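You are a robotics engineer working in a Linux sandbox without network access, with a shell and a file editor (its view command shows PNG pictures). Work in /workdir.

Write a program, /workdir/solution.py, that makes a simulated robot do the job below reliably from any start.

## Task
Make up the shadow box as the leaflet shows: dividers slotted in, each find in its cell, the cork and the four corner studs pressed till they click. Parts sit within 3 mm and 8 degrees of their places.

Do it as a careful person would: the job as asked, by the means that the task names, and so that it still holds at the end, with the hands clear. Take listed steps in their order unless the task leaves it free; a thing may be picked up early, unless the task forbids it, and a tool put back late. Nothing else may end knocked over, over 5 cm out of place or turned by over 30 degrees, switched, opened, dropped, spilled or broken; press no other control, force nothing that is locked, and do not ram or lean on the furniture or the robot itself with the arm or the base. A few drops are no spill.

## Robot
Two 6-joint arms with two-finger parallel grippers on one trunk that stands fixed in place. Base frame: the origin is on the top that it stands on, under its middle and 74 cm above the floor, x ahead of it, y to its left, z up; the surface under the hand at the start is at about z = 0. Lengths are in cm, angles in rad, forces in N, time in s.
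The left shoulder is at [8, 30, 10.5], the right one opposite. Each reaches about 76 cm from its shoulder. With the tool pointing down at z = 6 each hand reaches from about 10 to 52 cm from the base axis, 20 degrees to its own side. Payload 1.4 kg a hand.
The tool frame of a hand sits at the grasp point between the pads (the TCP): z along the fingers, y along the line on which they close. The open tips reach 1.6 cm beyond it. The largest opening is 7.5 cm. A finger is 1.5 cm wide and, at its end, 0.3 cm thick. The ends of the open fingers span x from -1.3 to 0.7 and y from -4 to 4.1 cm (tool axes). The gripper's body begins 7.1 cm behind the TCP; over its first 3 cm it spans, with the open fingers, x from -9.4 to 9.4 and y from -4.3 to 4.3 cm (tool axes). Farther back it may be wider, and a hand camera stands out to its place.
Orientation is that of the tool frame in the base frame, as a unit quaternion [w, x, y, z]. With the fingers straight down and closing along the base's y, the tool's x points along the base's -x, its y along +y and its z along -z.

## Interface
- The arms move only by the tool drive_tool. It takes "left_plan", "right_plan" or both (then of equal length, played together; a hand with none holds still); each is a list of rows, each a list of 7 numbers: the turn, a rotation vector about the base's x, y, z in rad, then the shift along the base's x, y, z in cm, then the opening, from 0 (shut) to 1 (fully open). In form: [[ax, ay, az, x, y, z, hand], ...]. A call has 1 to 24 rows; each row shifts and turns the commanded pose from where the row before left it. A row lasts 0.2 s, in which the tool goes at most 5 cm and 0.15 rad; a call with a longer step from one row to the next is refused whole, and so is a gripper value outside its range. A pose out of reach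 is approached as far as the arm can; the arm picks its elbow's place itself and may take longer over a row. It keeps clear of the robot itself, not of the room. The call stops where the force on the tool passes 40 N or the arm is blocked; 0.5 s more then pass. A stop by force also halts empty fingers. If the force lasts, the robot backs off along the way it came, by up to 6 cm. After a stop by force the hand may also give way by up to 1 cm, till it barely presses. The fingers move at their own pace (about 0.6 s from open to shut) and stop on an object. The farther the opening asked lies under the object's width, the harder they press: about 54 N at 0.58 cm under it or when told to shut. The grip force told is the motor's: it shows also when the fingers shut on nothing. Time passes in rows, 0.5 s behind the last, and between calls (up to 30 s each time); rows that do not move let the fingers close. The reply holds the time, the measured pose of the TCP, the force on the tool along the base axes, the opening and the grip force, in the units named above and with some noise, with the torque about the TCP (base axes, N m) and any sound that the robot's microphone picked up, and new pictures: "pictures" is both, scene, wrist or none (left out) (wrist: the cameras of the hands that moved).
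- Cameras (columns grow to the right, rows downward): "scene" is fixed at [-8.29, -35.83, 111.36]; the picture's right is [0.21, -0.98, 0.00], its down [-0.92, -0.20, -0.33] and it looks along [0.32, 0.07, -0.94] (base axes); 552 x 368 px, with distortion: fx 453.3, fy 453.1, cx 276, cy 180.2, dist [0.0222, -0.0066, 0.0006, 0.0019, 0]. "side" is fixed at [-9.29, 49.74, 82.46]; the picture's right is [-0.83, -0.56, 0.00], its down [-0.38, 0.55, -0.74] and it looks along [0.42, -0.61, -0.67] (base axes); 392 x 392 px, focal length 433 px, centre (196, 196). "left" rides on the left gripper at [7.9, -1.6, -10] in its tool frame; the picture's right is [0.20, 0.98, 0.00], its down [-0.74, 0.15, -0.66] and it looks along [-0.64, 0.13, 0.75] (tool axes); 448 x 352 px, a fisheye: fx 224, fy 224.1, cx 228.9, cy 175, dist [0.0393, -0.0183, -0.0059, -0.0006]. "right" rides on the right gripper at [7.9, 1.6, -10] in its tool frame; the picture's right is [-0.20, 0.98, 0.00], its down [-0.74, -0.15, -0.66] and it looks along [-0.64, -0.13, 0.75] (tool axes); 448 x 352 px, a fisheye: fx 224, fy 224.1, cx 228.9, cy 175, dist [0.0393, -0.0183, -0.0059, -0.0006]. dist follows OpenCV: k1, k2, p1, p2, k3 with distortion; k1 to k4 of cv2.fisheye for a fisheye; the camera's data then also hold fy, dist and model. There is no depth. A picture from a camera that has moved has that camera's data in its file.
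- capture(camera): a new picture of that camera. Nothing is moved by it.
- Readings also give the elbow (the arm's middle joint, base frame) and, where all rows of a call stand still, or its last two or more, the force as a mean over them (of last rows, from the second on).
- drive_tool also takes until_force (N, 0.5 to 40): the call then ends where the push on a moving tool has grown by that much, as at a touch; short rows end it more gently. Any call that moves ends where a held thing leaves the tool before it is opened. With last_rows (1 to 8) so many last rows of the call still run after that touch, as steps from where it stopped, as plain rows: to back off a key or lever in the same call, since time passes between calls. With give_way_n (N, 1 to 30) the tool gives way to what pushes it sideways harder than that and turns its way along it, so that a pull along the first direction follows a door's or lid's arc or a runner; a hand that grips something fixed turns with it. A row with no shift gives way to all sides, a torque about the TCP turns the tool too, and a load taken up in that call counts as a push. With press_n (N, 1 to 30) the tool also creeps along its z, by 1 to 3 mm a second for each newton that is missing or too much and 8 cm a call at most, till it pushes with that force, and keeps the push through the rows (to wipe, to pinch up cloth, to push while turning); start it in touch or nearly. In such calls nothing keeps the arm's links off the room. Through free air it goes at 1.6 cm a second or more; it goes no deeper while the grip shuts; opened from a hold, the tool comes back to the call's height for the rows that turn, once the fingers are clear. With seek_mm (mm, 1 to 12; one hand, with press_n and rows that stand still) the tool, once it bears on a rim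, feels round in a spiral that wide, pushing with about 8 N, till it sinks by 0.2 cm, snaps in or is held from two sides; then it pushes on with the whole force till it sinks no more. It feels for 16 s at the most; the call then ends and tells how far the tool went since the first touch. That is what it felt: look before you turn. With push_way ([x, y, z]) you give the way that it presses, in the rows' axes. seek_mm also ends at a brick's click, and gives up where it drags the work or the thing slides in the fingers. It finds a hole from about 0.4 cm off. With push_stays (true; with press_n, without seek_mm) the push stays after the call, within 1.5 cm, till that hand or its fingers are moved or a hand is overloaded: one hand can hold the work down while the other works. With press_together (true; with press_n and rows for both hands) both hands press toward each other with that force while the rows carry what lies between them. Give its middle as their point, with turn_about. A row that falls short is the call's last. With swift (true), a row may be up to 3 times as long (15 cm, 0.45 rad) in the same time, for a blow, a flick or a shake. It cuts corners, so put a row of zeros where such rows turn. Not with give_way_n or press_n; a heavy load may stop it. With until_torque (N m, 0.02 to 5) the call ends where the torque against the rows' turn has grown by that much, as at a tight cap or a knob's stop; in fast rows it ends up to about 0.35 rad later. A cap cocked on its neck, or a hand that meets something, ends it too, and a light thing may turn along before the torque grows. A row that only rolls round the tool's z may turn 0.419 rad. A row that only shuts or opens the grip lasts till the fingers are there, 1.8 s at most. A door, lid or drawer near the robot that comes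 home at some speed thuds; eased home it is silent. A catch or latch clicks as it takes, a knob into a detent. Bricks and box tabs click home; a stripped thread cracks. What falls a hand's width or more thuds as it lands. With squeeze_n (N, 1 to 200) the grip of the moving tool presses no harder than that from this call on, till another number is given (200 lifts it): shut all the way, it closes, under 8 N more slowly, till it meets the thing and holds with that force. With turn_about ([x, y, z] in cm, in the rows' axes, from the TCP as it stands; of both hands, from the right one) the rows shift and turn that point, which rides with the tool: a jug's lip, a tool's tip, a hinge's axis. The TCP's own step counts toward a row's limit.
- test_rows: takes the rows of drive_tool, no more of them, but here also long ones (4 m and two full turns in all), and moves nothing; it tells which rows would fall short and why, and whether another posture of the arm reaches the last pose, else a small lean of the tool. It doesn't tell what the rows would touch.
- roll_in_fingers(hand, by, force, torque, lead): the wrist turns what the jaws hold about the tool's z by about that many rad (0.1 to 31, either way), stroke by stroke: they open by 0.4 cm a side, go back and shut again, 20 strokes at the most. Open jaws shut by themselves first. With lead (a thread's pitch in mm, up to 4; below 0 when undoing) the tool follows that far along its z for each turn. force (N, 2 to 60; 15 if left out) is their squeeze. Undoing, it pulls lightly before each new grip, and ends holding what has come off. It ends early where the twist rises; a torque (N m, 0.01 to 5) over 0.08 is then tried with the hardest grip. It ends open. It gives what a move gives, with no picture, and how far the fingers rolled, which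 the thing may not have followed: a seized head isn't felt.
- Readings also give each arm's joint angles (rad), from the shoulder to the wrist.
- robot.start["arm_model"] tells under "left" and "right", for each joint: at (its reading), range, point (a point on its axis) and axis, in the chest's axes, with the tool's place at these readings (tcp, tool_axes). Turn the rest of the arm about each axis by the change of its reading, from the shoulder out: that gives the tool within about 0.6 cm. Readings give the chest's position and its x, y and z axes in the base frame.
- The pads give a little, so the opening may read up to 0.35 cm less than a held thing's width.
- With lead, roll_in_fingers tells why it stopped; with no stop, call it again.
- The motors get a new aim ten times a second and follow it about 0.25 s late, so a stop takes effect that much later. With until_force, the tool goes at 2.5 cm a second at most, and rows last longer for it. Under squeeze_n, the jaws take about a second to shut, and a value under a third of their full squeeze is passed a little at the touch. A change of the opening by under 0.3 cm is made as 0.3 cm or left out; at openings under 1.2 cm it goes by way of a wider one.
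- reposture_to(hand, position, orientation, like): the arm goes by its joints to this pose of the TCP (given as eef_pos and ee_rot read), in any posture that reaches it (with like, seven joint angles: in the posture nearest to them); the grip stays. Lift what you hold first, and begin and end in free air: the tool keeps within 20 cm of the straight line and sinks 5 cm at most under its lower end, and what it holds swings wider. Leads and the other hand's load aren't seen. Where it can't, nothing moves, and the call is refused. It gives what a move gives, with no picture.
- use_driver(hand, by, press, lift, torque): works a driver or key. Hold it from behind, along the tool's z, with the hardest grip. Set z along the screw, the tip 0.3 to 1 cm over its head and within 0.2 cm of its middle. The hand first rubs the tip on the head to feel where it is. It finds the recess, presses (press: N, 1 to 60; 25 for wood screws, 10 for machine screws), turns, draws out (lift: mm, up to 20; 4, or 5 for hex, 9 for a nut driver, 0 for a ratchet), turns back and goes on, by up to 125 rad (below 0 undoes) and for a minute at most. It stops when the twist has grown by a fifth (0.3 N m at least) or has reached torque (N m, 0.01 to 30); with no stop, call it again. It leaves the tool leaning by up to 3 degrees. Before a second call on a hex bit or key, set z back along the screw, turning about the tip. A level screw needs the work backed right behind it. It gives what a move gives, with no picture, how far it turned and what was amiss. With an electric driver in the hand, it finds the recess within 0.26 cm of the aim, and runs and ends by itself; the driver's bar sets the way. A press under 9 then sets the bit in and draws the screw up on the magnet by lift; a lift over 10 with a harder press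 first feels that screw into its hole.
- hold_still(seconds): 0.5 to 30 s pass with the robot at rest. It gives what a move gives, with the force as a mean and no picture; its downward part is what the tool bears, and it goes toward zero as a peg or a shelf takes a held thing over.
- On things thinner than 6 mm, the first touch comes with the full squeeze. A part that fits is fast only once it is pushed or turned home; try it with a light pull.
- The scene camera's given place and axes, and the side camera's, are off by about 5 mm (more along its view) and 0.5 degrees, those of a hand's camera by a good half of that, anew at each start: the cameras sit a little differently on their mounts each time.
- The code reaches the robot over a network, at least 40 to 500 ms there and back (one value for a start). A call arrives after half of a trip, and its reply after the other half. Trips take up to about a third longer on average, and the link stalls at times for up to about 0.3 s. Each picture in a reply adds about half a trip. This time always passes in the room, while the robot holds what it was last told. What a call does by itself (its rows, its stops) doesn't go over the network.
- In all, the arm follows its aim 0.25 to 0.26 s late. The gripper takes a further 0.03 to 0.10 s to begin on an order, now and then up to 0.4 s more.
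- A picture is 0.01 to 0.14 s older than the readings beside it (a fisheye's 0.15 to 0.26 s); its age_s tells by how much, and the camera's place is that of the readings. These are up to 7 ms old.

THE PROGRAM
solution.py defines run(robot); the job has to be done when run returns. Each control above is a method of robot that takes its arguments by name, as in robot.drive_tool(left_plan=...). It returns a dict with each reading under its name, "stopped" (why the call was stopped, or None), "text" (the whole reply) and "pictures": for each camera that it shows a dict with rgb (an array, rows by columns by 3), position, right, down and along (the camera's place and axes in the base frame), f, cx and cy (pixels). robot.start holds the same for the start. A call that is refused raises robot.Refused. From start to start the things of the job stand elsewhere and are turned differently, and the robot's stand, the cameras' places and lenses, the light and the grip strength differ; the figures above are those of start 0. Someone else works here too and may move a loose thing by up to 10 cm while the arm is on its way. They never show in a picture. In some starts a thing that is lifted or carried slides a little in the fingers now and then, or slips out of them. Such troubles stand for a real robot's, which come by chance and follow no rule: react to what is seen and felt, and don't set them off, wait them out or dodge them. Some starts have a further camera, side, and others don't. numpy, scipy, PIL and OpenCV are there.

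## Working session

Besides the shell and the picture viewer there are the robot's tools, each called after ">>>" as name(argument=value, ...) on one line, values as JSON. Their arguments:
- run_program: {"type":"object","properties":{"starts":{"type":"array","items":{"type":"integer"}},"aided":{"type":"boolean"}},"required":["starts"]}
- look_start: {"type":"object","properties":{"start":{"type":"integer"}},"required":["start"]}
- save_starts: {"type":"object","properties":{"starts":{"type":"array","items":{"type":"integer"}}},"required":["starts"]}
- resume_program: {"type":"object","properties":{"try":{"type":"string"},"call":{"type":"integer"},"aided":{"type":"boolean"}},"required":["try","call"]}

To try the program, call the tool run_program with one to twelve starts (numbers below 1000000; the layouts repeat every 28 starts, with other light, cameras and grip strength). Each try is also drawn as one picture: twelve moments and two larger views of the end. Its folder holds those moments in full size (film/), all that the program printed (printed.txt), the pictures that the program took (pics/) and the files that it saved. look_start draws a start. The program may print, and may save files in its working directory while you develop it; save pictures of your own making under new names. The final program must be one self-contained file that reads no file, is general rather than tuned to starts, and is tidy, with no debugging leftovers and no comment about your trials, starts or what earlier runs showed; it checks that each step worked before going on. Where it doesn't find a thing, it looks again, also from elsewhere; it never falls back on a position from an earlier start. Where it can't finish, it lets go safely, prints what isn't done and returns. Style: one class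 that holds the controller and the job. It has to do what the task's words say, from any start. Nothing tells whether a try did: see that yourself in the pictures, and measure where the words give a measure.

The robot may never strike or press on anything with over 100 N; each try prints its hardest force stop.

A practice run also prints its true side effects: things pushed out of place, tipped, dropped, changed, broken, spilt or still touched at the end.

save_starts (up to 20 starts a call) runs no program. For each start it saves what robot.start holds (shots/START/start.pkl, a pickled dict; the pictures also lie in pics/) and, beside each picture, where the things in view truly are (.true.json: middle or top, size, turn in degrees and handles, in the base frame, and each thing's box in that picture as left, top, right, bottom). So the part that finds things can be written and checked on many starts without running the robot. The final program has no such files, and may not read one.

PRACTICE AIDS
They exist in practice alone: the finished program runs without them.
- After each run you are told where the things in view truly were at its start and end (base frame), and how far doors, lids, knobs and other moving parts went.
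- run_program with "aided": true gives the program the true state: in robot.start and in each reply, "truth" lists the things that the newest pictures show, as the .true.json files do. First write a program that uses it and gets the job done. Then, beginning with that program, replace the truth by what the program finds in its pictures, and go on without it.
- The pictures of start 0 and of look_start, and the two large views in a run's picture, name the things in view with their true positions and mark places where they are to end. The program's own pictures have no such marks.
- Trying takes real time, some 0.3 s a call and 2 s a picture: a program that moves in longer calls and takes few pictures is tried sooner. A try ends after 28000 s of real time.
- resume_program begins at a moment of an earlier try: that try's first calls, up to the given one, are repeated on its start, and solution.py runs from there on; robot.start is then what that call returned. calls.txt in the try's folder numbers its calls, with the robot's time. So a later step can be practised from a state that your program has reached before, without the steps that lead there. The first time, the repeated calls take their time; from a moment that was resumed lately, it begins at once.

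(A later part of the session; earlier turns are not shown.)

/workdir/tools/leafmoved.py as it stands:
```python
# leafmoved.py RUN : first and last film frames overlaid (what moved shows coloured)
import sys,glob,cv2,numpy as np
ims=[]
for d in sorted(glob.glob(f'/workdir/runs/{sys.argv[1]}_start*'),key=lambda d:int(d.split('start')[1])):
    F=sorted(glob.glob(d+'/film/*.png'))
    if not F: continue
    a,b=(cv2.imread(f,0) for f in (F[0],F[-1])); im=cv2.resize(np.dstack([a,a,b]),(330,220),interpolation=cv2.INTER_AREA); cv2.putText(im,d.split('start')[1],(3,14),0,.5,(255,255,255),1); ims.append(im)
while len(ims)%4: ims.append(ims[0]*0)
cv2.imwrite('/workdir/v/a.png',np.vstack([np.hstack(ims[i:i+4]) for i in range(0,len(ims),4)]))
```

>>> run_program(starts=[116,139,112,124,121,132,113,114,115,117,118,119])

```text
start 116: the program ran to its end; ended at 908 s after 526 calls; force stops 1, the hardest at 40 N; side effects: none; picture: runs/029_start116/film.png
truly, at the start (base frame, cm): shadow box middle [21.3, -3.1, 2.1], turned 168.0 degrees; red spool middle [29.1, -34.9, 1.4], turned 165.0 degrees; teal spool middle [34.4, -38.1, 1.4], turned 19.0 degrees; tiny bottle middle [39.1, -40.8, 1.6], turned 62.0 degrees; large cog middle [33.8, -22.4, 0.4], turned 108.0 degrees; small cog middle [0.0, -36.8, 0.4], turned 82.0 degrees; large disc bead middle [26.1, -28.0, 0.4], turned 65.0 degrees; small disc bead middle [31.1, -44.5, 0.4], turned 128.0 degrees; domino middle [1.5, -14.5, 0.5], turned 55.0 degrees; resin mask middle [11.8, -21.2, 0.5], turned 14.0 degrees; thimble middle [23.8, -43.2, 1.1], turned 135.0 degrees; long divider middle [16.5, 23.3, 1.8], turned -90.0 degrees; short divider middle [21.0, 23.3, 1.8], turned -90.0 degrees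; short divider middle [25.5, 23.3, 1.8], turned -90.0 degrees; short divider middle [30.0, 23.3, 1.8], turned -90.0 degrees; cork middle [22.7, -48.5, 0.7], turned 8.0 degrees
truly, at the end (base frame, cm): shadow box middle [21.3, -3.1, 2.1], turned 168.0 degrees; red spool middle [29.5, -8.0, 2.0], turned -102.0 degrees; teal spool middle [13.2, 1.8, 2.0], turned 125.0 degrees; tiny bottle middle [17.8, -5.6, 2.2], turned 109.0 degrees; large cog middle [11.8, -4.4, 2.6], turned 114.0 degrees; small cog middle [11.8, -4.3, 3.4], turned -158.0 degrees; large disc bead middle [30.7, -1.9, 2.6], turned 52.0 degrees; small disc bead middle [30.8, -1.9, 3.4], turned -169.0 degrees; domino middle [24.8, -0.7, 2.7], turned 168.0 degrees; resin mask middle [23.6, -6.8, 2.9], turned 169.0 degrees; thimble middle [19.0, 0.5, 2.7], turned -117.0 degrees; long divider middle [21.3, -3.1, 1.9], turned 168.0 degrees; short divider middle [21.3, -3.1, 1.9], turned -102.0 degrees; short divider middle [15.4, -1.9, 1.9], turned -102.0 degrees; short divider middle [27.2, -4.3, 1.9], turned -102.0 degrees; cork middle [17.8, -5.6, 3.9], turned 145.0 degrees
missing 0 [] unseen [] loose []

start 139: the program ran to its end; ended at 1643 s after 833 calls; force stops 0; side effects: none; picture: runs/029_start139/film.png
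truly, at the start (base frame, cm): shadow box middle [26.0, -26.3, 2.1], turned -56.0 degrees; red spool middle [67.6, -31.7, 1.4], turned -66.0 degrees; teal spool middle [48.7, -27.6, 1.4], turned -65.0 degrees; tiny bottle middle [49.5, -10.4, 1.6], turned 75.0 degrees; large cog middle [68.4, -38.3, 0.4], turned 117.0 degrees; small cog middle [62.5, -25.6, 0.4], turned -141.0 degrees; large disc bead middle [47.1, -33.6, 0.4], turned 56.0 degrees; small disc bead middle [45.1, -13.2, 0.4], turned 163.0 degrees; domino middle [35.0, -14.4, 0.5], turned -169.0 degrees; resin mask middle [39.6, -48.3, 0.5], turned -16.0 degrees; thimble middle [63.9, -42.1, 1.1], turned 135.0 degrees; long divider middle [10.4, 0.8, 1.8], turned -48.0 degrees; short divider middle [12.5, 3.0, 1.8], turned -45.0 degrees; short divider middle [15.7, 6.2, 1.8], turned -45.0 degrees; short divider middle [18.9, 9.4, 1.8], turned -45.0 degrees; cork middle [41.2, -37.8, 0.7], turned -13.0 degrees
truly, at the end (base frame, cm): shadow box middle [23.4, -24.9, 2.1], turned -55.0 degrees; red spool middle [20.9, -15.6, 2.0], turned 24.0 degrees; teal spool middle [25.9, -34.1, 2.0], turned -79.0 degrees; tiny bottle middle [27.6, -25.6, 2.2], turned 78.0 degrees; large cog middle [31.2, -30.5, 2.6], turned 150.0 degrees; small cog middle [31.1, -30.5, 3.4], turned -129.0 degrees; small disc bead middle [15.7, -19.2, 3.4], turned -176.0 degrees; domino middle [19.1, -24.2, 2.7], turned 125.0 degrees; resin mask middle [24.2, -20.6, 2.9], turned -56.0 degrees; thimble middle [22.6, -29.2, 2.7], turned 90.0 degrees; long divider middle [23.4, -24.9, 1.9], turned -55.0 degrees; short divider middle [26.8, -29.8, 1.9], turned -146.0 degrees; short divider middle [23.4, -24.9, 1.9], turned -145.0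 degrees; short divider middle [20.0, -19.9, 1.9], turned -145.0 degrees; cork middle [27.6, -25.6, 3.9], turned 35.0 degrees; corner stud middle [21.8, -10.9, 3.7], turned -10.0 degrees
aborted
missing 1 ['corner stud'] unseen [] loose []

start 112: the program ran to its end; ended at 896 s after 473 calls; force stops 0; side effects: none; picture: runs/029_start112/film.png
truly, at the start (base frame, cm): shadow box middle [27.9, -19.5, 2.1], turned -88.0 degrees; red spool middle [29.3, -36.9, 1.4], turned -178.0 degrees; teal spool middle [18.2, -36.5, 1.4], turned -89.0 degrees; tiny bottle middle [38.9, -15.5, 1.6], turned -158.0 degrees; large cog middle [48.0, -55.4, 0.4], turned -138.0 degrees; small cog middle [17.4, -43.7, 0.4], turned -81.0 degrees; large disc bead middle [31.9, -42.1, 0.4], turned 51.0 degrees; small disc bead middle [12.6, -66.0, 0.4], turned -165.0 degrees; domino middle [46.0, -65.8, 0.5], turned 180.0 degrees; resin mask middle [35.3, -63.5, 0.5], turned 118.0 degrees; thimble middle [23.2, -42.4, 1.1], turned -77.0 degrees; long divider middle [23.1, 8.6, 1.8], turned -89.0 degrees; short divider middle [26.0, 8.3, 1.8], turned -90.0 degrees; short divider middle [30.5, 8.3, 1.8], turned -90.0 degrees; short divider middle [35.0, 8.3, 1.8], turned -90.0 degrees; cork middle [50.2, -39.0, 0.7], turned 82.0 degrees
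truly, at the end (base frame, cm): shadow box middle [27.9, -19.5, 2.1], turned -88.0 degrees; red spool middle [30.7, -10.4, 2.0], turned -160.0 degrees; teal spool middle [25.1, -28.7, 2.0], turned -11.0 degrees; tiny bottle middle [31.2, -22.3, 2.2], turned -127.0 degrees; large cog middle [31.4, -28.4, 2.6], turned -166.0 degrees; small cog middle [31.4, -28.4, 3.4], turned 19.0 degrees; large disc bead middle [24.4, -10.6, 2.6], turned 173.0 degrees; small disc bead middle [24.4, -10.6, 3.4], turned -26.0 degrees; domino middle [24.6, -16.6, 2.7], turned -87.0 degrees; resin mask middle [30.9, -16.4, 2.9], turned -88.0 degrees; thimble middle [24.9, -22.7, 2.7], turned -44.0 degrees; long divider middle [27.9, -19.5, 1.9], turned -88.0 degrees; short divider middle [28.1, -25.6, 1.9], turned -178.0 degrees; short divider middle [27.9, -19.6, 1.9], turned -178.0 degrees; short divider middle [27.7, -13.5, 1.9], turned -178.0 degrees; cork middle [31.2, -22.3, 3.9], turned 85.0 degrees
missing 0 [] unseen [] loose []

start 124: the program ran to its end; ended at 1816 s after 839 calls; force stops 0; side effects: none; picture: runs/029_start124/film.png
truly, at the start (base frame, cm): shadow box middle [26.5, -14.8, 2.1], turned -2.0 degrees; red spool middle [20.5, -37.6, 1.4], turned 53.0 degrees; teal spool middle [35.3, -29.4, 1.4], turned -77.0 degrees; tiny bottle middle [32.1, -42.4, 1.6], turned -88.0 degrees; large cog middle [20.4, -48.8, 0.4], turned -17.0 degrees; small cog middle [30.1, -28.2, 0.4], turned -63.0 degrees; large disc bead middle [10.1, -48.0, 0.4], turned 93.0 degrees; small disc bead middle [45.0, -59.0, 0.4], turned 35.0 degrees; domino middle [27.3, -35.3, 0.5], turned -112.0 degrees; resin mask middle [46.7, -45.8, 0.5], turned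 132.0 degrees; thimble middle [14.2, -39.8, 1.1], turned -107.0 degrees; long divider middle [21.5, 8.3, 1.8], turned -90.0 degrees; short divider middle [26.0, 8.3, 1.8], turned -90.0 degrees; short divider middle [30.5, 8.3, 1.8], turned -90.0 degrees; short divider middle [35.0, 8.3, 1.8], turned -90.0 degrees; cork middle [39.4, -43.7, 0.7], turned 118.0 degrees
truly, at the end (base frame, cm): shadow box middle [26.3, -14.2, 2.1], turned -3.0 degrees; red spool middle [17.4, -10.5, 2.0], turned -149.0 degrees; teal spool middle [35.1, -17.8, 2.0], turned -81.0 degrees; tiny bottle middle [29.4, -11.3, 2.2], turned -65.0 degrees; large cog middle [35.4, -11.6, 2.6], turned 71.0 degrees; small cog middle [35.4, -11.6, 3.4], turned -78.0 degrees; large disc bead middle [17.1, -16.8, 2.6], turned -94.0 degrees; small disc bead middle [17.1, -16.8, 3.4], turned 162.0 degrees; domino middle [23.1, -17.1, 2.7], turned -4.0 degrees; resin mask middle [23.5, -10.9, 2.9], turned -3.0 degrees; thimble middle [29.0, -17.4, 2.7], turned -21.0 degrees; long divider middle [26.2, -14.2, 1.9], turned -3.0 degrees; short divider middle [20.3, -13.8, 1.9], turned -94.0 degrees; short divider middle [32.2, -14.5, 1.9], turned -93.0 degrees; short divider middle [26.2, -14.2, 1.9], turned -93.0 degrees; cork middle [29.4, -11.3, 3.9], turned -129.0 degrees
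aborted
missing 1 ['corner stud'] unseen [] loose []

start 121: the program ran to its end; ended at 938 s after 514 calls; force stops 0; side effects: none; picture: runs/029_start121/film.png
truly, at the start (base frame, cm): shadow box middle [20.9, 9.0, 2.1], turned -17.0 degrees; red spool middle [21.8, -31.1, 1.4], turned 143.0 degrees; teal spool middle [39.1, -9.8, 1.4], turned -49.0 degrees; tiny bottle middle [41.1, 4.7, 1.6], turned -20.0 degrees; large cog middle [11.8, -14.8, 0.4], turned -74.0 degrees; small cog middle [35.0, -15.8, 0.4], turned -75.0 degrees; large disc bead middle [29.7, -16.7, 0.4], turned 20.0 degrees; small disc bead middle [43.8, -16.1, 0.4], turned 45.0 degrees; domino middle [42.7, -32.0, 0.5], turned -132.0 degrees; resin mask middle [30.1, -9.6, 0.5], turned 177.0 degrees; thimble middle [21.4, -4.6, 1.1], turned 6.0 degrees; long divider middle [23.3, 38.5, 1.8], turned -93.0 degrees; short divider middle [26.0, 38.3, 1.8], turned -90.0 degrees; short divider middle [30.5, 38.3, 1.8], turned -90.0 degrees; short divider middle [35.0, 38.3, 1.8], turned -90.0 degrees; cork middle [30.5, -29.0, 0.7], turned -151.0 degrees
truly, at the end (base frame, cm): shadow box middle [20.9, 9.0, 2.1], turned -17.0 degrees; red spool middle [13.3, 14.6, 2.0], turned -103.0 degrees; teal spool middle [28.6, 3.2, 2.0], turned -51.0 degrees; tiny bottle middle [24.8, 11.1, 2.2], turned -8.0 degrees; large cog middle [30.4, 9.4, 2.6], turned 6.0 degrees; small cog middle [30.4, 9.3, 3.4], turned 17.0 degrees; large disc bead middle [11.4, 8.6, 2.6], turned 121.0 degrees; small disc bead middle [11.3, 8.7, 3.4], turned -168.0 degrees; domino middle [17.1, 6.9, 2.7], turned -18.0 degrees; resin mask middle [19.0, 12.9, 2.9], turned -17.0 degrees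; thimble middle [22.9, 5.1, 2.7], turned -1.0 degrees; long divider middle [20.9, 9.0, 1.9], turned 163.0 degrees; short divider middle [20.9, 9.0, 1.9], turned 73.0 degrees; short divider middle [15.2, 10.8, 1.9], turned 73.0 degrees; short divider middle [26.6, 7.2, 1.9], turned 73.0 degrees; cork middle [24.8, 11.1, 3.9], turned 160.0 degrees
missing 0 [] unseen [] loose []

start 132: the program ran to its end; ended at 1385 s after 758 calls; force stops 0; side effects: none; picture: runs/029_start132/film.png
truly, at the start (base frame, cm): shadow box middle [22.7, -13.4, 2.1], turned -90.0 degrees; red spool middle [12.9, -36.4, 1.4], turned 11.0 degrees; teal spool middle [41.2, -52.2, 1.4], turned 143.0 degrees; tiny bottle middle [37.2, -7.4, 1.6], turned -112.0 degrees; large cog middle [4.6, -17.1, 0.4], turned -90.0 degrees; small cog middle [34.5, -28.3, 0.4], turned 12.0 degrees; large disc bead middle [33.1, -39.1, 0.4], turned -67.0 degrees; small disc bead middle [40.6, -32.3, 0.4], turned -123.0 degrees; domino middle [0.7, -46.7, 0.5], turned 76.0 degrees; resin mask middle [21.1, -33.0, 0.5], turned -41.0 degrees; thimble middle [44.7, -46.5, 1.1], turned -39.0 degrees; long divider middle [16.5, 13.3, 1.8], turned -90.0 degrees; short divider middle [21.0, 13.3, 1.8], turned -90.0 degrees; short divider middle [25.5, 13.3, 1.8], turned -90.0 degrees; short divider middle [30.0, 13.3, 1.8], turned -90.0 degrees; cork middle [36.4, -32.6, 0.7], turned -121.0 degrees
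truly, at the end (base frame, cm): shadow box middle [22.7, -13.6, 2.1], turned -90.0 degrees; red spool middle [25.9, -4.6, 2.0], turned 71.0 degrees; teal spool middle [19.5, -22.6, 2.0], turned 137.0 degrees; tiny bottle middle [25.9, -16.6, 2.2], turned -67.0 degrees; large cog middle [25.8, -22.6, 2.6], turned -168.0 degrees; small cog middle [25.8, -22.6, 3.4], turned 50.0 degrees; large disc bead middle [19.6, -4.6, 2.6], turned 37.0 degrees; small disc bead middle [21.4, -2.8, 1.7], turned 31.0 degrees; domino middle [19.6, -10.6, 2.7], turned -90.0 degrees; resin mask middle [25.8, -10.6, 2.9], turned -90.0 degrees; thimble middle [19.4, -16.6, 2.7], turned -69.0 degrees; long divider middle [22.7, -13.6, 1.9], turned -90.0 degrees; short divider middle [22.8, -7.5, 1.9], turned 0.0 degrees; short divider middle [22.6, -19.6, 1.9], turned 180.0 degrees; short divider middle [22.7, -13.6, 1.9], turned 180.0 degrees; cork middle [25.9, -16.6, 3.9], turned -107.0 degrees
missing 0 [] unseen ['small bead'] loose []

start 113: the program ran to its end; ended at 875 s after 492 calls; force stops 0; side effects: none; picture: runs/029_start113/film.png
truly, at the start (base frame, cm): shadow box middle [27.8, -9.9, 2.1], turned -92.0 degrees; red spool middle [32.1, -44.3, 1.4], turned 150.0 degrees; teal spool middle [20.8, -27.9, 1.4], turned 121.0 degrees; tiny bottle middle [41.1, 4.2, 1.6], turned -145.0 degrees; large cog middle [31.4, -39.3, 0.4], turned -89.0 degrees; small cog middle [28.6, -50.9, 0.4], turned -105.0 degrees; large disc bead middle [11.4, -44.5, 0.4], turned 68.0 degrees; small disc bead middle [22.2, -35.6, 0.4], turned -174.0 degrees; domino middle [39.5, -9.2, 0.5], turned 63.0 degrees; resin mask middle [41.8, -17.1, 0.5], turned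 170.0 degrees; thimble middle [15.9, -6.2, 1.1], turned 158.0 degrees; long divider middle [21.5, 18.3, 1.8], turned -90.0 degrees; short divider middle [26.0, 18.3, 1.8], turned -90.0 degrees; short divider middle [30.5, 18.3, 1.8], turned -90.0 degrees; short divider middle [35.0, 18.3, 1.8], turned -90.0 degrees; cork middle [16.5, -29.9, 0.7], turned -82.0 degrees
truly, at the end (base frame, cm): shadow box middle [27.8, -9.9, 2.1], turned -92.0 degrees; red spool middle [31.2, -1.0, 2.0], turned 177.0 degrees; teal spool middle [24.3, -18.8, 2.0], turned 162.0 degrees; tiny bottle middle [30.8, -13.0, 2.2], turned -104.0 degrees; large cog middle [30.5, -19.0, 2.6], turned -18.0 degrees; small cog middle [30.6, -19.0, 3.4], turned -21.0 degrees; large disc bead middle [25.0, -0.7, 2.6], turned -174.0 degrees; small disc bead middle [25.0, -0.8, 3.4], turned -134.0 degrees; domino middle [24.7, -6.7, 2.7], turned 87.0 degrees; resin mask middle [31.0, -7.0, 2.9], turned -93.0 degrees; thimble middle [24.4, -12.8, 2.7], turned 72.0 degrees; long divider middle [27.8, -9.9, 1.9], turned -92.0 degrees; short divider middle [28.0, -3.9, 1.9], turned -2.0 degrees; short divider middle [27.7, -9.8, 1.9], turned -2.0 degrees; short divider middle [27.6, -15.9, 1.9], turned 178.0 degrees; cork middle [30.8, -13.0, 3.9], turned -42.0 degrees
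missing 0 [] unseen [] loose []

start 114: the program ran to its end; ended at 973 s after 566 calls; force stops 0; side effects: none; picture: runs/029_start114/film.png
truly, at the start (base frame, cm): shadow box middle [28.7, 10.5, 2.1], turned -92.0 degrees; red spool middle [26.5, -32.5, 1.4], turned -137.0 degrees; teal spool middle [50.0, -23.4, 1.4], turned -62.0 degrees; tiny bottle middle [39.7, 2.9, 1.6], turned 103.0 degrees; large cog middle [37.4, -7.5, 0.4], turned 106.0 degrees; small cog middle [40.4, 16.3, 0.4], turned -178.0 degrees; large disc bead middle [31.4, -26.9, 0.4], turned -2.0 degrees; small disc bead middle [30.2, -12.0, 0.4], turned 65.0 degrees; domino middle [5.0, -8.3, 0.5], turned 33.0 degrees; resin mask middle [12.8, -19.1, 0.5], turned -108.0 degrees; thimble middle [15.3, -1.9, 1.1], turned -98.0 degrees; long divider middle [21.5, 38.3, 1.8], turned -90.0 degrees; short divider middle [26.0, 38.3, 1.8], turned -90.0 degrees; short divider middle [30.5, 38.3, 1.8], turned -90.0 degrees; short divider middle [35.0, 38.3, 1.8], turned -90.0 degrees; cork middle [36.4, -23.9, 0.7], turned -25.0 degrees
truly, at the end (base frame, cm): shadow box middle [28.7, 10.5, 2.1], turned -92.0 degrees; red spool middle [32.2, 19.4, 2.0], turned -47.0 degrees; teal spool middle [25.3, 1.5, 2.0], turned -15.0 degrees; tiny bottle middle [31.8, 7.4, 2.2], turned -16.0 degrees; large cog middle [31.6, 1.3, 2.6], turned 112.0 degrees; small cog middle [31.6, 1.4, 3.4], turned 158.0 degrees; large disc bead middle [25.9, 19.5, 2.6], turned 44.0 degrees; small disc bead middle [25.8, 19.5, 3.4], turned 157.0 degrees; domino middle [25.6, 13.5, 2.7], turned -92.0 degrees; resin mask middle [31.9, 13.3, 2.9], turned -91.0 degrees; thimble middle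 [25.5, 7.6, 2.7], turned -21.0 degrees; long divider middle [28.7, 10.5, 1.9], turned 88.0 degrees; short divider middle [28.6, 4.5, 1.9], turned 178.0 degrees; short divider middle [28.8, 10.5, 1.9], turned 178.0 degrees; short divider middle [28.9, 16.5, 1.9], turned 178.0 degrees; cork middle [31.8, 7.4, 3.9], turned 5.0 degrees
missing 0 [] unseen [] loose []

start 115: the program ran to its end; ended at 861 s after 432 calls; force stops 0; side effects: none; picture: runs/029_start115/film.png
truly, at the start (base frame, cm): shadow box middle [27.6, 14.9, 2.1], turned -90.0 degrees; red spool middle [15.5, -5.3, 1.4], turned 179.0 degrees; teal spool middle [36.4, -21.3, 1.4], turned -14.0 degrees; tiny bottle middle [16.0, 9.9, 1.6], turned 37.0 degrees; large cog middle [27.7, -16.5, 0.4], turned -53.0 degrees; small cog middle [8.7, 4.5, 0.4], turned 60.0 degrees; large disc bead middle [31.5, -3.1, 0.4], turned -15.0 degrees; small disc bead middle [14.3, -13.4, 0.4], turned 54.0 degrees; domino middle [5.7, -7.2, 0.5], turned -176.0 degrees; resin mask middle [37.3, -9.8, 0.5], turned 54.0 degrees; thimble middle [50.2, -6.9, 1.1], turned 161.0 degrees; long divider middle [22.9, 43.4, 1.8], turned -86.0 degrees; short divider middle [26.0, 43.3, 1.8], turned -90.0 degrees; short divider middle [30.5, 43.3, 1.8], turned -90.0 degrees; short divider middle [35.0, 43.3, 1.8], turned -90.0 degrees; cork middle [19.3, -22.1, 0.7], turned 24.0 degrees
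truly, at the end (base frame, cm): shadow box middle [27.6, 14.7, 2.1], turned -90.0 degrees; red spool middle [15.5, -5.3, 1.4], turned 179.0 degrees; teal spool middle [36.4, -21.3, 1.4], turned -14.0 degrees; tiny bottle middle [16.0, 9.9, 1.6], turned 37.0 degrees; large cog middle [27.7, -16.5, 0.4], turned -53.0 degrees; small cog middle [8.7, 4.5, 0.4], turned 60.0 degrees; large disc bead middle [31.5, -3.1, 0.4], turned -15.0 degrees; small disc bead middle [14.3, -13.4, 0.4], turned 54.0 degrees; domino middle [5.7, -7.2, 0.5], turned -176.0 degrees; resin mask middle [37.3, -9.8, 0.5], turned 54.0 degrees; thimble middle [50.2, -6.9, 1.1], turned 161.0 degrees; long divider middle [27.5, 15.0, 2.4], turned -91.0 degrees; short divider middle [22.5, -8.3, 1.3], turned 179.0 degrees; short divider middle [25.1, 55.3, 1.3], turned 180.0 degrees; short divider middle [35.0, 43.3, 1.8], turned -90.0 degrees; cork middle [19.3, -22.1, 0.7], turned 24.0 degrees
aborted
missing 18 ['short divider'] unseen ['long divider'] loose []

start 117: the program ran to its end; ended at 965 s after 522 calls; force stops 0; side effects: none; picture: runs/029_start117/film.png
truly, at the start (base frame, cm): shadow box middle [27.2, 6.8, 2.1], turned -178.0 degrees; red spool middle [28.2, -12.7, 1.4], turned 13.0 degrees; teal spool middle [13.3, -42.0, 1.4], turned 62.0 degrees; large cog middle [28.4, -33.9, 0.4], turned 122.0 degrees; small cog middle [29.7, -6.8, 0.4], turned -56.0 degrees; large disc bead middle [39.9, -18.0, 0.4], turned 34.0 degrees; small disc bead middle [19.4, -4.9, 0.4], turned -59.0 degrees; domino middle [38.7, -28.3, 0.5], turned -64.0 degrees; resin mask middle [5.9, -9.5, 0.5], turned 22.0 degrees; thimble middle [15.4, -31.4, 1.1],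 turned 170.0 degrees; long divider middle [21.5, 28.3, 1.8], turned -90.0 degrees; short divider middle [26.0, 28.3, 1.8], turned -90.0 degrees; short divider middle [30.5, 28.3, 1.8], turned -90.0 degrees; short divider middle [35.0, 28.3, 1.8], turned -90.0 degrees; cork middle [34.1, -11.3, 0.7], turned 51.0 degrees; corner stud middle [33.1, 17.3, 0.5], turned -60.0 degrees
truly, at the end (base frame, cm): shadow box middle [27.2, 6.8, 2.1], turned -178.0 degrees; red spool middle [36.3, 4.0, 2.0], turned 28.0 degrees; teal spool middle [18.1, 9.6, 2.0], turned 166.0 degrees; tiny bottle middle [24.4, 3.6, 2.2], turned -3.0 degrees; large cog middle [18.3, 3.3, 2.6], turned -180.0 degrees; small cog middle [18.4, 3.3, 3.4], turned 36.0 degrees; large disc bead middle [36.0, 10.3, 2.6], turned 63.0 degrees; small disc bead middle [36.0, 10.4, 3.4], turned -14.0 degrees; domino middle [30.1, 10.1, 2.7], turned 2.0 degrees; resin mask middle [30.3, 3.8, 2.9], turned -177.0 degrees; thimble middle [24.0, 9.8, 2.7], turned 67.0 degrees; long divider middle [27.2, 6.9, 1.9], turned 2.0 degrees; short divider middle [27.2, 6.9, 1.9], turned -88.0 degrees; short divider middle [21.2, 6.6, 1.9], turned -87.0 degrees; short divider middle [33.2, 7.1, 1.9], turned -87.0 degrees; cork middle [24.4, 3.6, 3.9], turned 126.0 degrees
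missing 0 [] unseen [] loose []

start 118: the program ran to its end; ended at 869 s after 504 calls; force stops 0; side effects: none; picture: runs/029_start118/film.png
truly, at the start (base frame, cm): shadow box middle [26.7, 13.8, 2.1], turned -87.0 degrees; red spool middle [41.5, -5.6, 1.4], turned 55.0 degrees; teal spool middle [38.5, 5.6, 1.4], turned 151.0 degrees; tiny bottle middle [25.4, -19.7, 1.6], turned 15.0 degrees; large cog middle [33.6, -17.0, 0.4], turned 167.0 degrees; small cog middle [27.3, -25.1, 0.4], turned -169.0 degrees; large disc bead middle [6.9, 5.6, 0.4], turned 78.0 degrees; small disc bead middle [12.3, -20.3, 0.4], turned 12.0 degrees; domino middle [23.8, -9.9, 0.5], turned 157.0 degrees; resin mask middle [35.0, -8.9, 0.5], turned -34.0 degrees; thimble middle [15.8, 6.6, 1.1], turned -57.0 degrees; long divider middle [21.5, 43.3, 1.8], turned -90.0 degrees; short divider middle [26.0, 43.3, 1.8], turned -90.0 degrees; short divider middle [30.5, 43.3, 1.8], turned -90.0 degrees; short divider middle [35.0, 43.3, 1.8], turned -90.0 degrees; cork middle [41.7, 21.8, 0.7], turned 79.0 degrees
truly, at the end (base frame, cm): shadow box middle [26.7, 13.8, 2.1], turned -87.0 degrees; red spool middle [29.2, 23.0, 2.0], turned 74.0 degrees; teal spool middle [24.0, 4.7, 2.0], turned 123.0 degrees; tiny bottle middle [30.0, 11.0, 2.2], turned 49.0 degrees; large cog middle [30.3, 4.9, 2.6], turned -165.0 degrees; small cog middle [30.3, 4.9, 3.4], turned 163.0 degrees; large disc bead middle [23.1, 22.6, 2.6], turned 95.0 degrees; small disc bead middle [23.1, 22.6, 3.4], turned 61.0 degrees; domino middle [23.3, 16.6, 2.7], turned -87.0 degrees; resin mask middle [29.7, 17.0, 2.9], turned -87.0 degrees; thimble middle [23.8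, 10.6, 2.7], turned 21.0 degrees; long divider middle [26.7, 13.8, 1.9], turned 93.0 degrees; short divider middle [27.0, 7.8, 1.9], turned -177.0 degrees; short divider middle [26.7, 13.8, 1.9], turned -177.0 degrees; short divider middle [26.4, 19.8, 1.9], turned -177.0 degrees; cork middle [30.0, 11.0, 3.9], turned 111.0 degrees
missing 0 [] unseen [] loose []

start 119: the program ran to its end; ended at 935 s after 524 calls; force stops 0; side effects: none; picture: runs/029_start119/film.png
truly, at the start (base frame, cm): shadow box middle [28.0, -20.0, 2.1], turned -90.0 degrees; red spool middle [6.7, -45.7, 1.4], turned -161.0 degrees; teal spool middle [38.9, -43.8, 1.4], turned -140.0 degrees; tiny bottle middle [44.1, -20.3, 1.6], turned 162.0 degrees; large cog middle [17.5, -62.3, 0.4], turned 90.0 degrees; small cog middle [34.8, -37.5, 0.4], turned -108.0 degrees; large disc bead middle [35.0, -65.8, 0.4], turned -121.0 degrees; small disc bead middle [22.7, -44.8, 0.4], turned -12.0 degrees; domino middle [17.0, -21.3, 0.5], turned -159.0 degrees; resin mask middle [33.6, -55.2, 0.5], turned 0.0 degrees; thimble middle [20.1, -37.2, 1.1], turned 103.0 degrees; long divider middle [21.5, 8.3, 1.8], turned -90.0 degrees; short divider middle [26.0, 8.3, 1.8], turned -90.0 degrees; short divider middle [30.5, 8.3, 1.8], turned -90.0 degrees; short divider middle [35.0, 8.3, 1.8], turned -90.0 degrees; cork middle [42.1, -65.7, 0.7], turned 109.0 degrees
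truly, at the end (base frame, cm): shadow box middle [28.0, -20.0, 2.1], turned -90.0 degrees; red spool middle [31.2, -11.0, 2.0], turned -37.0 degrees; teal spool middle [24.9, -29.0, 2.0], turned -123.0 degrees; tiny bottle middle [31.2, -23.0, 2.2], turned 179.0 degrees; large cog middle [31.1, -29.0, 2.6], turned 114.0 degrees; small cog middle [31.1, -29.0, 3.4], turned -56.0 degrees; large disc bead middle [24.9, -11.1, 2.6], turned 15.0 degrees; small disc bead middle [24.9, -11.0, 3.4], turned 79.0 degrees; domino middle [24.8, -16.9, 2.7], turned 90.0 degrees; resin mask middle [31.1, -17.0, 2.9], turned -90.0 degrees; thimble middle [24.9, -23.0, 2.7], turned 165.0 degrees; long divider middle [28.0, -20.0, 1.9], turned -90.0 degrees; short divider middle [28.0, -26.0, 1.9], turned 180.0 degrees; short divider middle [28.0, -20.0, 1.9], turned -180.0 degrees; short divider middle [28.0, -14.0, 1.9], turned -180.0 degrees; cork middle [31.2, -23.0, 3.9], turned 156.0 degrees
missing 0 [] unseen [] loose []
```

```bash
cd /workdir && python tools/sum.py 029 | cut -c1-260; python tools/leafmoved.py 029; cat tools/lg.sh
```

```text
== 029_start112
 #43 long divider right lean 0 hold -4.3 cost 1.4 w0.4/2.4 lead 0 gap 11.8 from [23 9] to [28 -19] | slid
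 #122 bottle right lean 10  cost 1.9 w2.0/4.0 lead 0 gap 15.0 from [39 -15] to [31 -22] | slid; w; taps1
== 029_start113
 #51 long divider right lean 10 hold -4.2 cost 1.3 w0.4/2.4 lead 0 gap 7.1 from [22 18] to [27 -11] | unseen
 #78 short divider left lean 10 hold 1.6 cost 1.3 w0.4/2.4 lead 0 gap 10.2 from [26 18] to [28 -5] | w
 #127 short divider left lean 10 hold 1.4 cost 2.6 w0.4/2.4 lead 0 gap 15.5 from [35 18] to [27 -16] | w; unseen
 #200 red spool right lean 0  cost 1.2 w2.4/4.3 lead 0 gap 10.2 from [31 -45] to [31 -2] | slid
== 029_start114
 #79 short divider left lean 0 hold -2.3 cost 1.1 w0.4/2.4 lead 0 gap 10.1 from [24 39] to [28 5] | w
 #200 red spool right lean 30  cost 2.7 w2.4/4.3 lead 0 gap 5.3 from [28 -32] to [31 20] | slid
 #356 domino right lean 20  cost 2.9 w2.2/4.2 lead 0 gap 2.1 from [5 -8] to [25 14] | w; w
 #387 None | LOOK_EVERYWHERE; STOCK missing []
 #411 mask right lean 20  cost 5.0 w3.1/4.4 lead 0 gap 1.4 from [14 -19] to [11 0] relay | SET_DOWN
 #476 corner stud left lean 10  cost 1.5 w1.2/3.2 lead 0 gap 2.6 from [16 26] to [21 23] | unseen
 #523 corner stud left lean 10  cost 1.9 w1.2/3.2 lead 0 gap 15.2 from [46 49] to [35 -1] | slid
== 029_start115
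 #50 long divider left lean 0 hold 1.5 cost 1.4 w0.4/2.4 lead 0 gap 9.1 from [23 38] to [28 15] | w; w; w; w; insert False; SQUARE_UP; w; w; w; insert False; SQUARE_UP; deliver -> False; SET_DOWN; taps3
   (+1 more)
 #211 long divider left lean 20 hold 1.3 cost 2.5 w0.4/2.4 lead 0 gap 11.5 from [23 56] to [28 15] | w; unseen; MISPLACED long divider False
 #259 short divider left lean 0 hold -2.3 cost 1.1 w0.4/2.4 lead 0 gap 12.7 from [26 44] to [28 9] | w; w; w; insert False; SQUARE_UP; w; w; w; insert False; SQUARE_UP; deliver -> False; SET_DOWN; taps3
 #333 short divider left lean 0 hold 1.5 cost 0.9 w0.4/2.4 lead 0 gap 16.8 from [31 44] to [28 15] | w; w; w; insert False; SQUARE_UP; w; w; w; insert False; SQUARE_UP; w; w; insert False; SQUARE_UP; deliver -> False; SET_DOWN; taps3
== 029_start116
 #49 long divider left lean 10 hold 1.4 cost 2.5 w0.4/2.4 lead 0 gap 2.1 from [17 23] to [21 -3] | w
 #100 short divider left lean 0 hold 1.5 cost 1.1 w0.4/2.4 lead 0 gap 6.1 from [22 23] to [21 -3] | w
   (+1 more)
 #295 small cog right lean 30  cost 10.0 w2.2/3.5 lead 0 gap 0.8 from [-1 -37] to [12 -4] | X:stopped in row 3 (right hand): the force on the tool passed its; table None; pick False
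 #302 small cog right lean 10  cost 13.1 w2.2/3.5 lead 0 gap -0.1 from [-1 -37] to [12 -4] | 
 #344 domino left lean 20  cost 2.1 w2.2/4.2 lead 0 gap 1.7 from [1 -14] to [25 -1] | slid; deliver -> False; SET_DOWN
 #385 mask right lean 20  cost 6.6 w4.5/5.8 lead 0 gap 1.4 from [12 -22] to [11 -58] relay | SET_DOWN
== 029_start117
 #50 long divider left lean 0 hold -4.3 cost 1.5 w0.4/2.4 lead 0 gap 4.7 from [23 28] to [28 6] | unseen
 #122 short divider left lean 0 hold 1.5 cost 1.4 w0.4/2.4 lead 0 gap 16.8 from [37 27] to [34 6] | w
 #148 bottle right lean 20  cost 1.7 w2.0/4.0 lead 0 gap 17.6 from [52 -44] to [25 3] | slid; unseen; taps1
 #378 mask right lean 20  cost 7.3 w3.1/4.4 lead 0 gap 0.5 from [6 -9] to [19 -6] relay | SET_DOWN
== 029_start118
 #140 bottle right lean 10  cost 1.9 w2.0/4.0 lead 0 gap 3.0 from [26 -20] to [30 11] | w; taps1
 #357 domino left lean 10  cost 1.5 w2.2/4.2 lead 0 gap 10.3 from [24 -10] to [24 16] | w
== 029_start119
 #202 cork right lean 20  cost 1.2 w1.6/3.6 lead 0 gap 15.9 from [43 -65] to [31 -22] | unseen
 #350 mask right lean 0  cost 3.6 w3.1/5.1 lead 0 gap 18.3 from [35 -54] to [35 -46] relay | SET_DOWN
 #466 corner stud left lean 0  cost 3.1 w1.2/3.2 lead 0 gap 13.2 from [41 20] to [17 -4] relay | SET_DOWN
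== 029_start121
 #48 long divider left lean 0 hold 1.5 cost 1.1 w0.4/2.4 lead 0 gap 10.1 from [25 38] to [22 9] | w
 #139 bottle left lean 10  cost 1.2 w2.0/4.0 lead 0 gap 12.6 from [42 4] to [26 11] | slid
 #366 mask right lean 10  cost 3.8 w3.1/5.1 lead 0 gap 12.7 from [31 -10] to [11 -2] relay | SET_DOWN
 #472 corner stud left lean 10  cost 4.3 w1.2/3.2 lead 0 gap 18.3 from [46 42] to [12 19] | slid
== 029_start124
 #47 long divider left lean 30 hold 1.7 cost 2.9 w0.4/2.4 lead 0 gap 10.0 from [23 7] to [26 -16] | slid
 #74 short divider right lean 10 hold -2.2 cost 1.2 w0.4/2.4 lead 0 gap 12.8 from [26 9] to [32 -16] | pick False
 #79 short divider right lean 10 hold -2.2 cost 1.2 w0.4/2.4 lead 0 gap 15.5 from [31 8] to [32 -16] | w; w; taps1
 #113 short divider left lean 10 hold -2.2 cost 1.5 w0.4/2.4 lead 0 gap 13.0 from [27 8] to [20 -15] | slid; w; w; w; w; X:None ['left hand out of reach, approached as far as the arm can; w; X:None ['left hand out of reach, approached as far as the arm can; X:
 #225 short divider right lean 10 hold -2.2 cost 1.7 w0.4/2.4 lead 0 gap 5.7 from [22 15] to [26 -15] | LOOK_AGAIN; pick False
 #230 short divider right lean 10 hold -2.2 cost 1.9 w0.4/2.4 lead 0 gap 14.4 from [37 7] to [26 -15] | w
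 #538 corner stud left lean 30  cost 2.7 w1.2/3.2 lead 0 gap 16.5 from [42 9] to [13 -20] | slid; insert False; deliver -> False; SET_DOWN
 #597 corner stud left lean 20  cost 3.5 w1.2/3.2 lead 0 gap 17.0 from [52 9] to [13 -20] | close False 0.0 42.7; pick False
 #609 corner stud left lean 30  cost 4.0 w1.2/3.2 lead 0 gap 19.1 from [53 9] to [13 -20] | w; w; w; w; w; w; w; unseen; MISPLACED corner stud False; taps6
 #739 FINAL | unseen; MISPLACED corner stud [11.97 -23.08 0.00]
 #761 corner stud right lean 10  cost 3.3 w1.2/2.5 lead 3 gap 1.0 from [12 -23] to [13 -20] | LOOK_AGAIN; pick False
 #772 corner stud left lean 20  cost 3.0 w1.2/3.2 lead 0 gap 16.5 from [46 18] to [13 -20] | LOOK_AGAIN; pick False
 #783 corner stud right lean 10  cost 1.7 w1.2/3.2 lead 0 gap 1.6 from [8 -9] to [13 -20] | LOOK_AGAIN; pick False
 #793 corner stud left lean 30  cost 3.8 w1.2/3.2 lead 0 gap 18.5 from [52 9] to [13 -20] | LOOK_AGAIN; pick False
   (+4 more)
 #834 corner stud left lean 20  cost 3.3 w1.2/3.2 lead 0 gap 18.2 from [46 18] to [13 -20] | LOOK_AGAIN
== 029_start132
 #51 long divider right lean 0 hold -4.3 cost 1.4 w0.4/2.4 lead 0 gap 4.8 from [16 13] to [22 -14] | w; w; w; insert False; SQUARE_UP; slid; taps1
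 #104 short divider left lean 0 hold 1.5 cost 1.4 w0.4/2.4 lead 0 gap 7.7 from [21 13] to [23 -8] | w
 #214 red spool right lean 10  cost 10.8 w2.4/3.7 lead 0 gap 0.0 from [12 -36] to [26 -5] | 
   (+2 more)
 #250 None | LOOK_EVERYWHERE; STOCK missing []
 #271 red spool right lean 10  cost 9.9 w2.4/3.7 lead 0 gap 0.1 from [12 -37] to [26 -5] | 
 #286 red spool right lean 30  cost 11.9 w2.4/3.7 lead 3 gap 0.0 from [12 -37] to [-5 -58] relay | SET_DOWN
 #364 large cog right lean 20  cost 7.0 w3.4/4.7 lead 0 gap 0.5 from [4 -17] to [25 -23] | 
   (+1 more)
 #376 large cog left lean 30  cost 9.3 w3.4/4.7 lead 0 gap 0.6 from [4 -17] to [25 -23] | 
 #383 large cog right lean 20  cost 10.4 w3.4/4.7 lead 0 gap 0.2 from [4 -17] to [25 -23] | X:None ["right hand out of reach, approached as far as the arm ca; X:None ["right hand out of reach, approached as far as the arm ca; table None; pick False
 #395 large cog right lean 20  cost 10.7 w3.4/4.7 lead 0 gap 0.5 from [4 -17] to [25 -23] | 
   (+3 more)
 #426 large cog left lean 30  cost 15.3 w3.4/4.7 lead 0 gap -0.2 from [4 -17] to [25 -23] | 
   (+1 more)
 #445 large cog right lean 30  cost 16.8 w3.4/4.2 lead 0 gap -0.1 from [4 -17] to [3 -58] relay | 
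 #447 large cog left lean 10  cost 14.4 w3.4/4.2 lead 0 gap 0.2 from [4 -17] to [-9 -8] relay | 
   (+1 more)
 #460 None | LOOK_EVERYWHERE; STOCK missing []
 #504 small bead right lean 20  cost 1.3 w2.1/4.1 lead 0 gap 13.0 from [40 -33] to [19 -5] | slid; unseen; MISPLACED small bead False
 #682 corner stud right lean 10  cost 1.7 w1.2/3.2 lead 0 gap 13.2 from [39 3] to [29 -26] | taps1
 #735 FINAL | unseen; MISPLACED small bead False
== 029_start139
 #89 short divider right lean 0 hold 1.5 cost 0.9 w0.4/2.4 lead 0 gap 4.5 from [16 6] to [23 -25] | pick False
   (+1 more)
 #173 red spool right lean 38  cost 4.6 w2.4/4.3 lead 0 gap 19.4 from [67 -33] to [20 -16] | slid
 #195 cork right lean 0  cost 0.8 w1.6/3.6 lead 0 gap 12.1 from [40 -39] to [27 -26] | unseen
 #262 small bead right lean 0  cost 1.3 w2.1/4.1 lead 0 gap 18.3 from [45 -14] to [15 -19] | w
 #302 thimble right lean 38  cost 4.0 w1.8/3.8 lead 0 gap 18.8 from [63 -43] to [22 -29] | slid
 #389 corner stud right lean 10  cost 1.6 w1.2/3.2 lead 0 gap 15.5 from [31 -0] to [24 -39] | unseen
 #438 corner stud left lean 30  cost 7.7 w1.2/2.5 lead 3 gap 1.1 from [14 29] to [19 -4] relay | 
   (+5 more)
 #448 None | LOOK_EVERYWHERE; STOCK missing []
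 #470 corner stud left lean 30  cost 7.7 w1.2/2.5 lead 3 gap 1.1 from [14 29] to [19 -4] relay | 
   (+5 more)
 #480 None | LOOK_EVERYWHERE; STOCK missing []
 #502 corner stud left lean 30  cost 7.7 w1.2/2.5 lead 3 gap 1.1 from [14 29] to [19 -4] relay | 
   (+5 more)
 #512 None | LOOK_EVERYWHERE; STOCK missing []
 #534 corner stud left lean 30  cost 7.8 w1.2/2.5 lead 3 gap 1.1 from [14 29] to [19 -4] relay | 
   (+5 more)
 #544 None | LOOK_EVERYWHERE; STOCK missing []
 #566 corner stud left lean 30  cost 7.8 w1.2/2.5 lead 3 gap 1.1 from [14 29] to [19 -4] relay | 
   (+5 more)
 #576 None | LOOK_EVERYWHERE; STOCK missing []
 #598 corner stud left lean 30  cost 7.8 w1.2/2.5 lead 3 gap 1.1 from [14 29] to [19 -4] relay | 
   (+5 more)
 #608 None | LOOK_EVERYWHERE; STOCK missing []
 #630 corner stud left lean 30  cost 7.9 w1.2/2.5 lead 3 gap 1.1 from [14 29] to [19 -4] relay | 
   (+5 more)
 #641 None | LOOK_EVERYWHERE; STOCK missing []
 #663 corner stud left lean 30  cost 7.7 w1.2/2.5 lead 3 gap 1.1 from [14 29] to [19 -4] relay | 
   (+5 more)
 #673 None | LOOK_EVERYWHERE; STOCK missing []
 #695 corner stud left lean 30  cost 7.8 w1.2/2.5 lead 3 gap 1.1 from [14 29] to [19 -4] relay | 
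   (+5 more)
 #705 None | LOOK_EVERYWHERE; STOCK missing []
 #727 corner stud left lean 30  cost 7.8 w1.2/2.5 lead 3 gap 1.1 from [14 29] to [19 -4] relay | 
   (+5 more)
 #737 None | LOOK_EVERYWHERE; STOCK missing []
 #759 corner stud left lean 30  cost 7.7 w1.2/2.5 lead 3 gap 1.1 from [14 29] to [19 -4] relay | 
   (+5 more)
 #769 None | LOOK_EVERYWHERE; STOCK missing []
 #791 corner stud left lean 30  cost 7.9 w1.2/2.5 lead 3 gap 1.1 from [14 29] to [19 -4] relay | 
   (+5 more)
 #801 None | LOOK_EVERYWHERE; STOCK missing []
 #823 corner stud left lean 30  cost 7.8 w1.2/2.5 lead 3 gap 1.1 from [14 29] to [19 -4] relay | 
   (+5 more)
 #833 None | LOOK_EVERYWHERE
#!/bin/bash
# lg.sh RUN from to
awk -v a=$2 -v b=$3 '{n=substr($1,2)+0; if (n>=a && n<=b) print}' /workdir/runs/$1/log.txt | cut -c1-${4:-130}
```

```bash
cd /workdir && grep -n "PLAN\|insert\|SEATED\|UNSEEN\|MISPL\|SET_DOWN\|LOSE\|LOOK_\|FIND_\|SQUARE\|BLOCKED" runs/029_start115/log.txt | cut -c1-170 | head -40
```

```text
4:#50 t101 PLAN long divider left lean 0 hold 1.5 cost 1.4 w0.4/2.4 lead 0 gap 9.1 from [23 38] to [28 15] 
20:#70 t172  WIGGLE insert miss [-0.07 -0.05 2.17] -5
22:#71 t174  BLOCKED excess -0.33 miss [-0.07 -0.07 2.15] -5
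28:#78 t187  WIGGLE insert miss [-0.09 -0.14 2.03] -10
36:#85 t203 insert False miss [0.02 -0.06 0.86] -1
39:#87 t205 SQUARE_UP
47:#95 t220  BLOCKED excess -0.05 
57:#104 t238  WIGGLE insert miss [-0.07 -0.13 2.14] -8
66:#112 t254 insert False miss [-0.11 -0.14 0.87] -5
69:#114 t256 SQUARE_UP
77:#122 t271  BLOCKED excess -0.06 
80:#122 t271 SET_DOWN
88:#129 t281 PLAN long divider left lean 20 hold 1.6 cost 1.9 w0.4/2.4 lead 0 gap 13.5 from [23 56] to [28 15] 
104:#148 t316  WIGGLE insert miss [-0.44 -0.23 2.21] -0
106:#149 t317  BLOCKED excess -0.33 miss [-0.48 -0.25 2.15] -0
112:#158 t335  WIGGLE insert miss [-0.30 -0.19 2.18] -10
120:#165 t351 insert False miss [-0.09 -0.08 0.88] -5
123:#167 t353 SQUARE_UP
131:#175 t369  BLOCKED excess 0.05 
141:#186 t392  WIGGLE insert miss [-0.28 -0.19 2.28] -7
150:#194 t409 insert False miss [-0.03 -0.06 0.76] -3
153:#196 t411 SQUARE_UP
161:#204 t427  BLOCKED excess -0.02 
164:#204 t427 SET_DOWN
172:#211 t437 PLAN long divider left lean 20 hold 1.3 cost 2.5 w0.4/2.4 lead 0 gap 11.5 from [23 56] to [28 15] 
188:#232 t480  WIGGLE insert miss [0.35 0.01 2.21] -6
193:#236 t485 insert True miss [0.22 -0.06 0.13] -0
197:#239 t488 UNSEEN long divider rating 0.42 share 0.42 n 68 [-0.01 0.04 -0.00] [15 -18 12]
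199:#241 t492 UNSEEN long divider rating 0.41 share 0.41 n 80 [-0.21 -0.16 0.00] [-33 -15 -6]
201:#243 t495 UNSEEN long divider rating 0.43 share 0.43 n 81 [-0.10 -0.04 0.01] [-39 38 13]
203:#245 t500 UNSEEN long divider rating 0.39 share 0.39 n 77 [-0.03 -0.14 -0.01] [-52 -9 -0]
205:#248 t507 UNSEEN long divider rating 0.46 share 0.46 n 80 [-0.03 -0.09 0.00] [-45 12 4]
207:#252 t518 UNSEEN long divider rating 0.35 share 0.35 n 62 [0.04 -0.15 -0.00] [-40 2 -3]
209:#255 t525 UNSEEN long divider rating 0.37 share 0.37 n 74 [0.07 -0.25 -0.01] [-13 9 -8]
211:#257 t530 UNSEEN long divider rating 0.41 share 0.41 n 52 [-0.13 -0.23 0.00] [-1 27 12]
213:#259 t535 UNSEEN long divider rating 0.39 share 0.39 n 71 [-0.08 -0.19 -0.00] [-27 -15 1]
214:#259 t535 MISPLACED long divider False
215:#259 t535 PLAN short divider left lean 0 hold -2.3 cost 1.1 w0.4/2.4 lead 0 gap 12.7 from [26 44] to [28 9] 
231:#277 t580  WIGGLE insert miss [-0.06 -0.00 2.46] -3
233:#278 t581  BLOCKED excess -0.11 miss [-0.05 -0.00 2.37] -3
```

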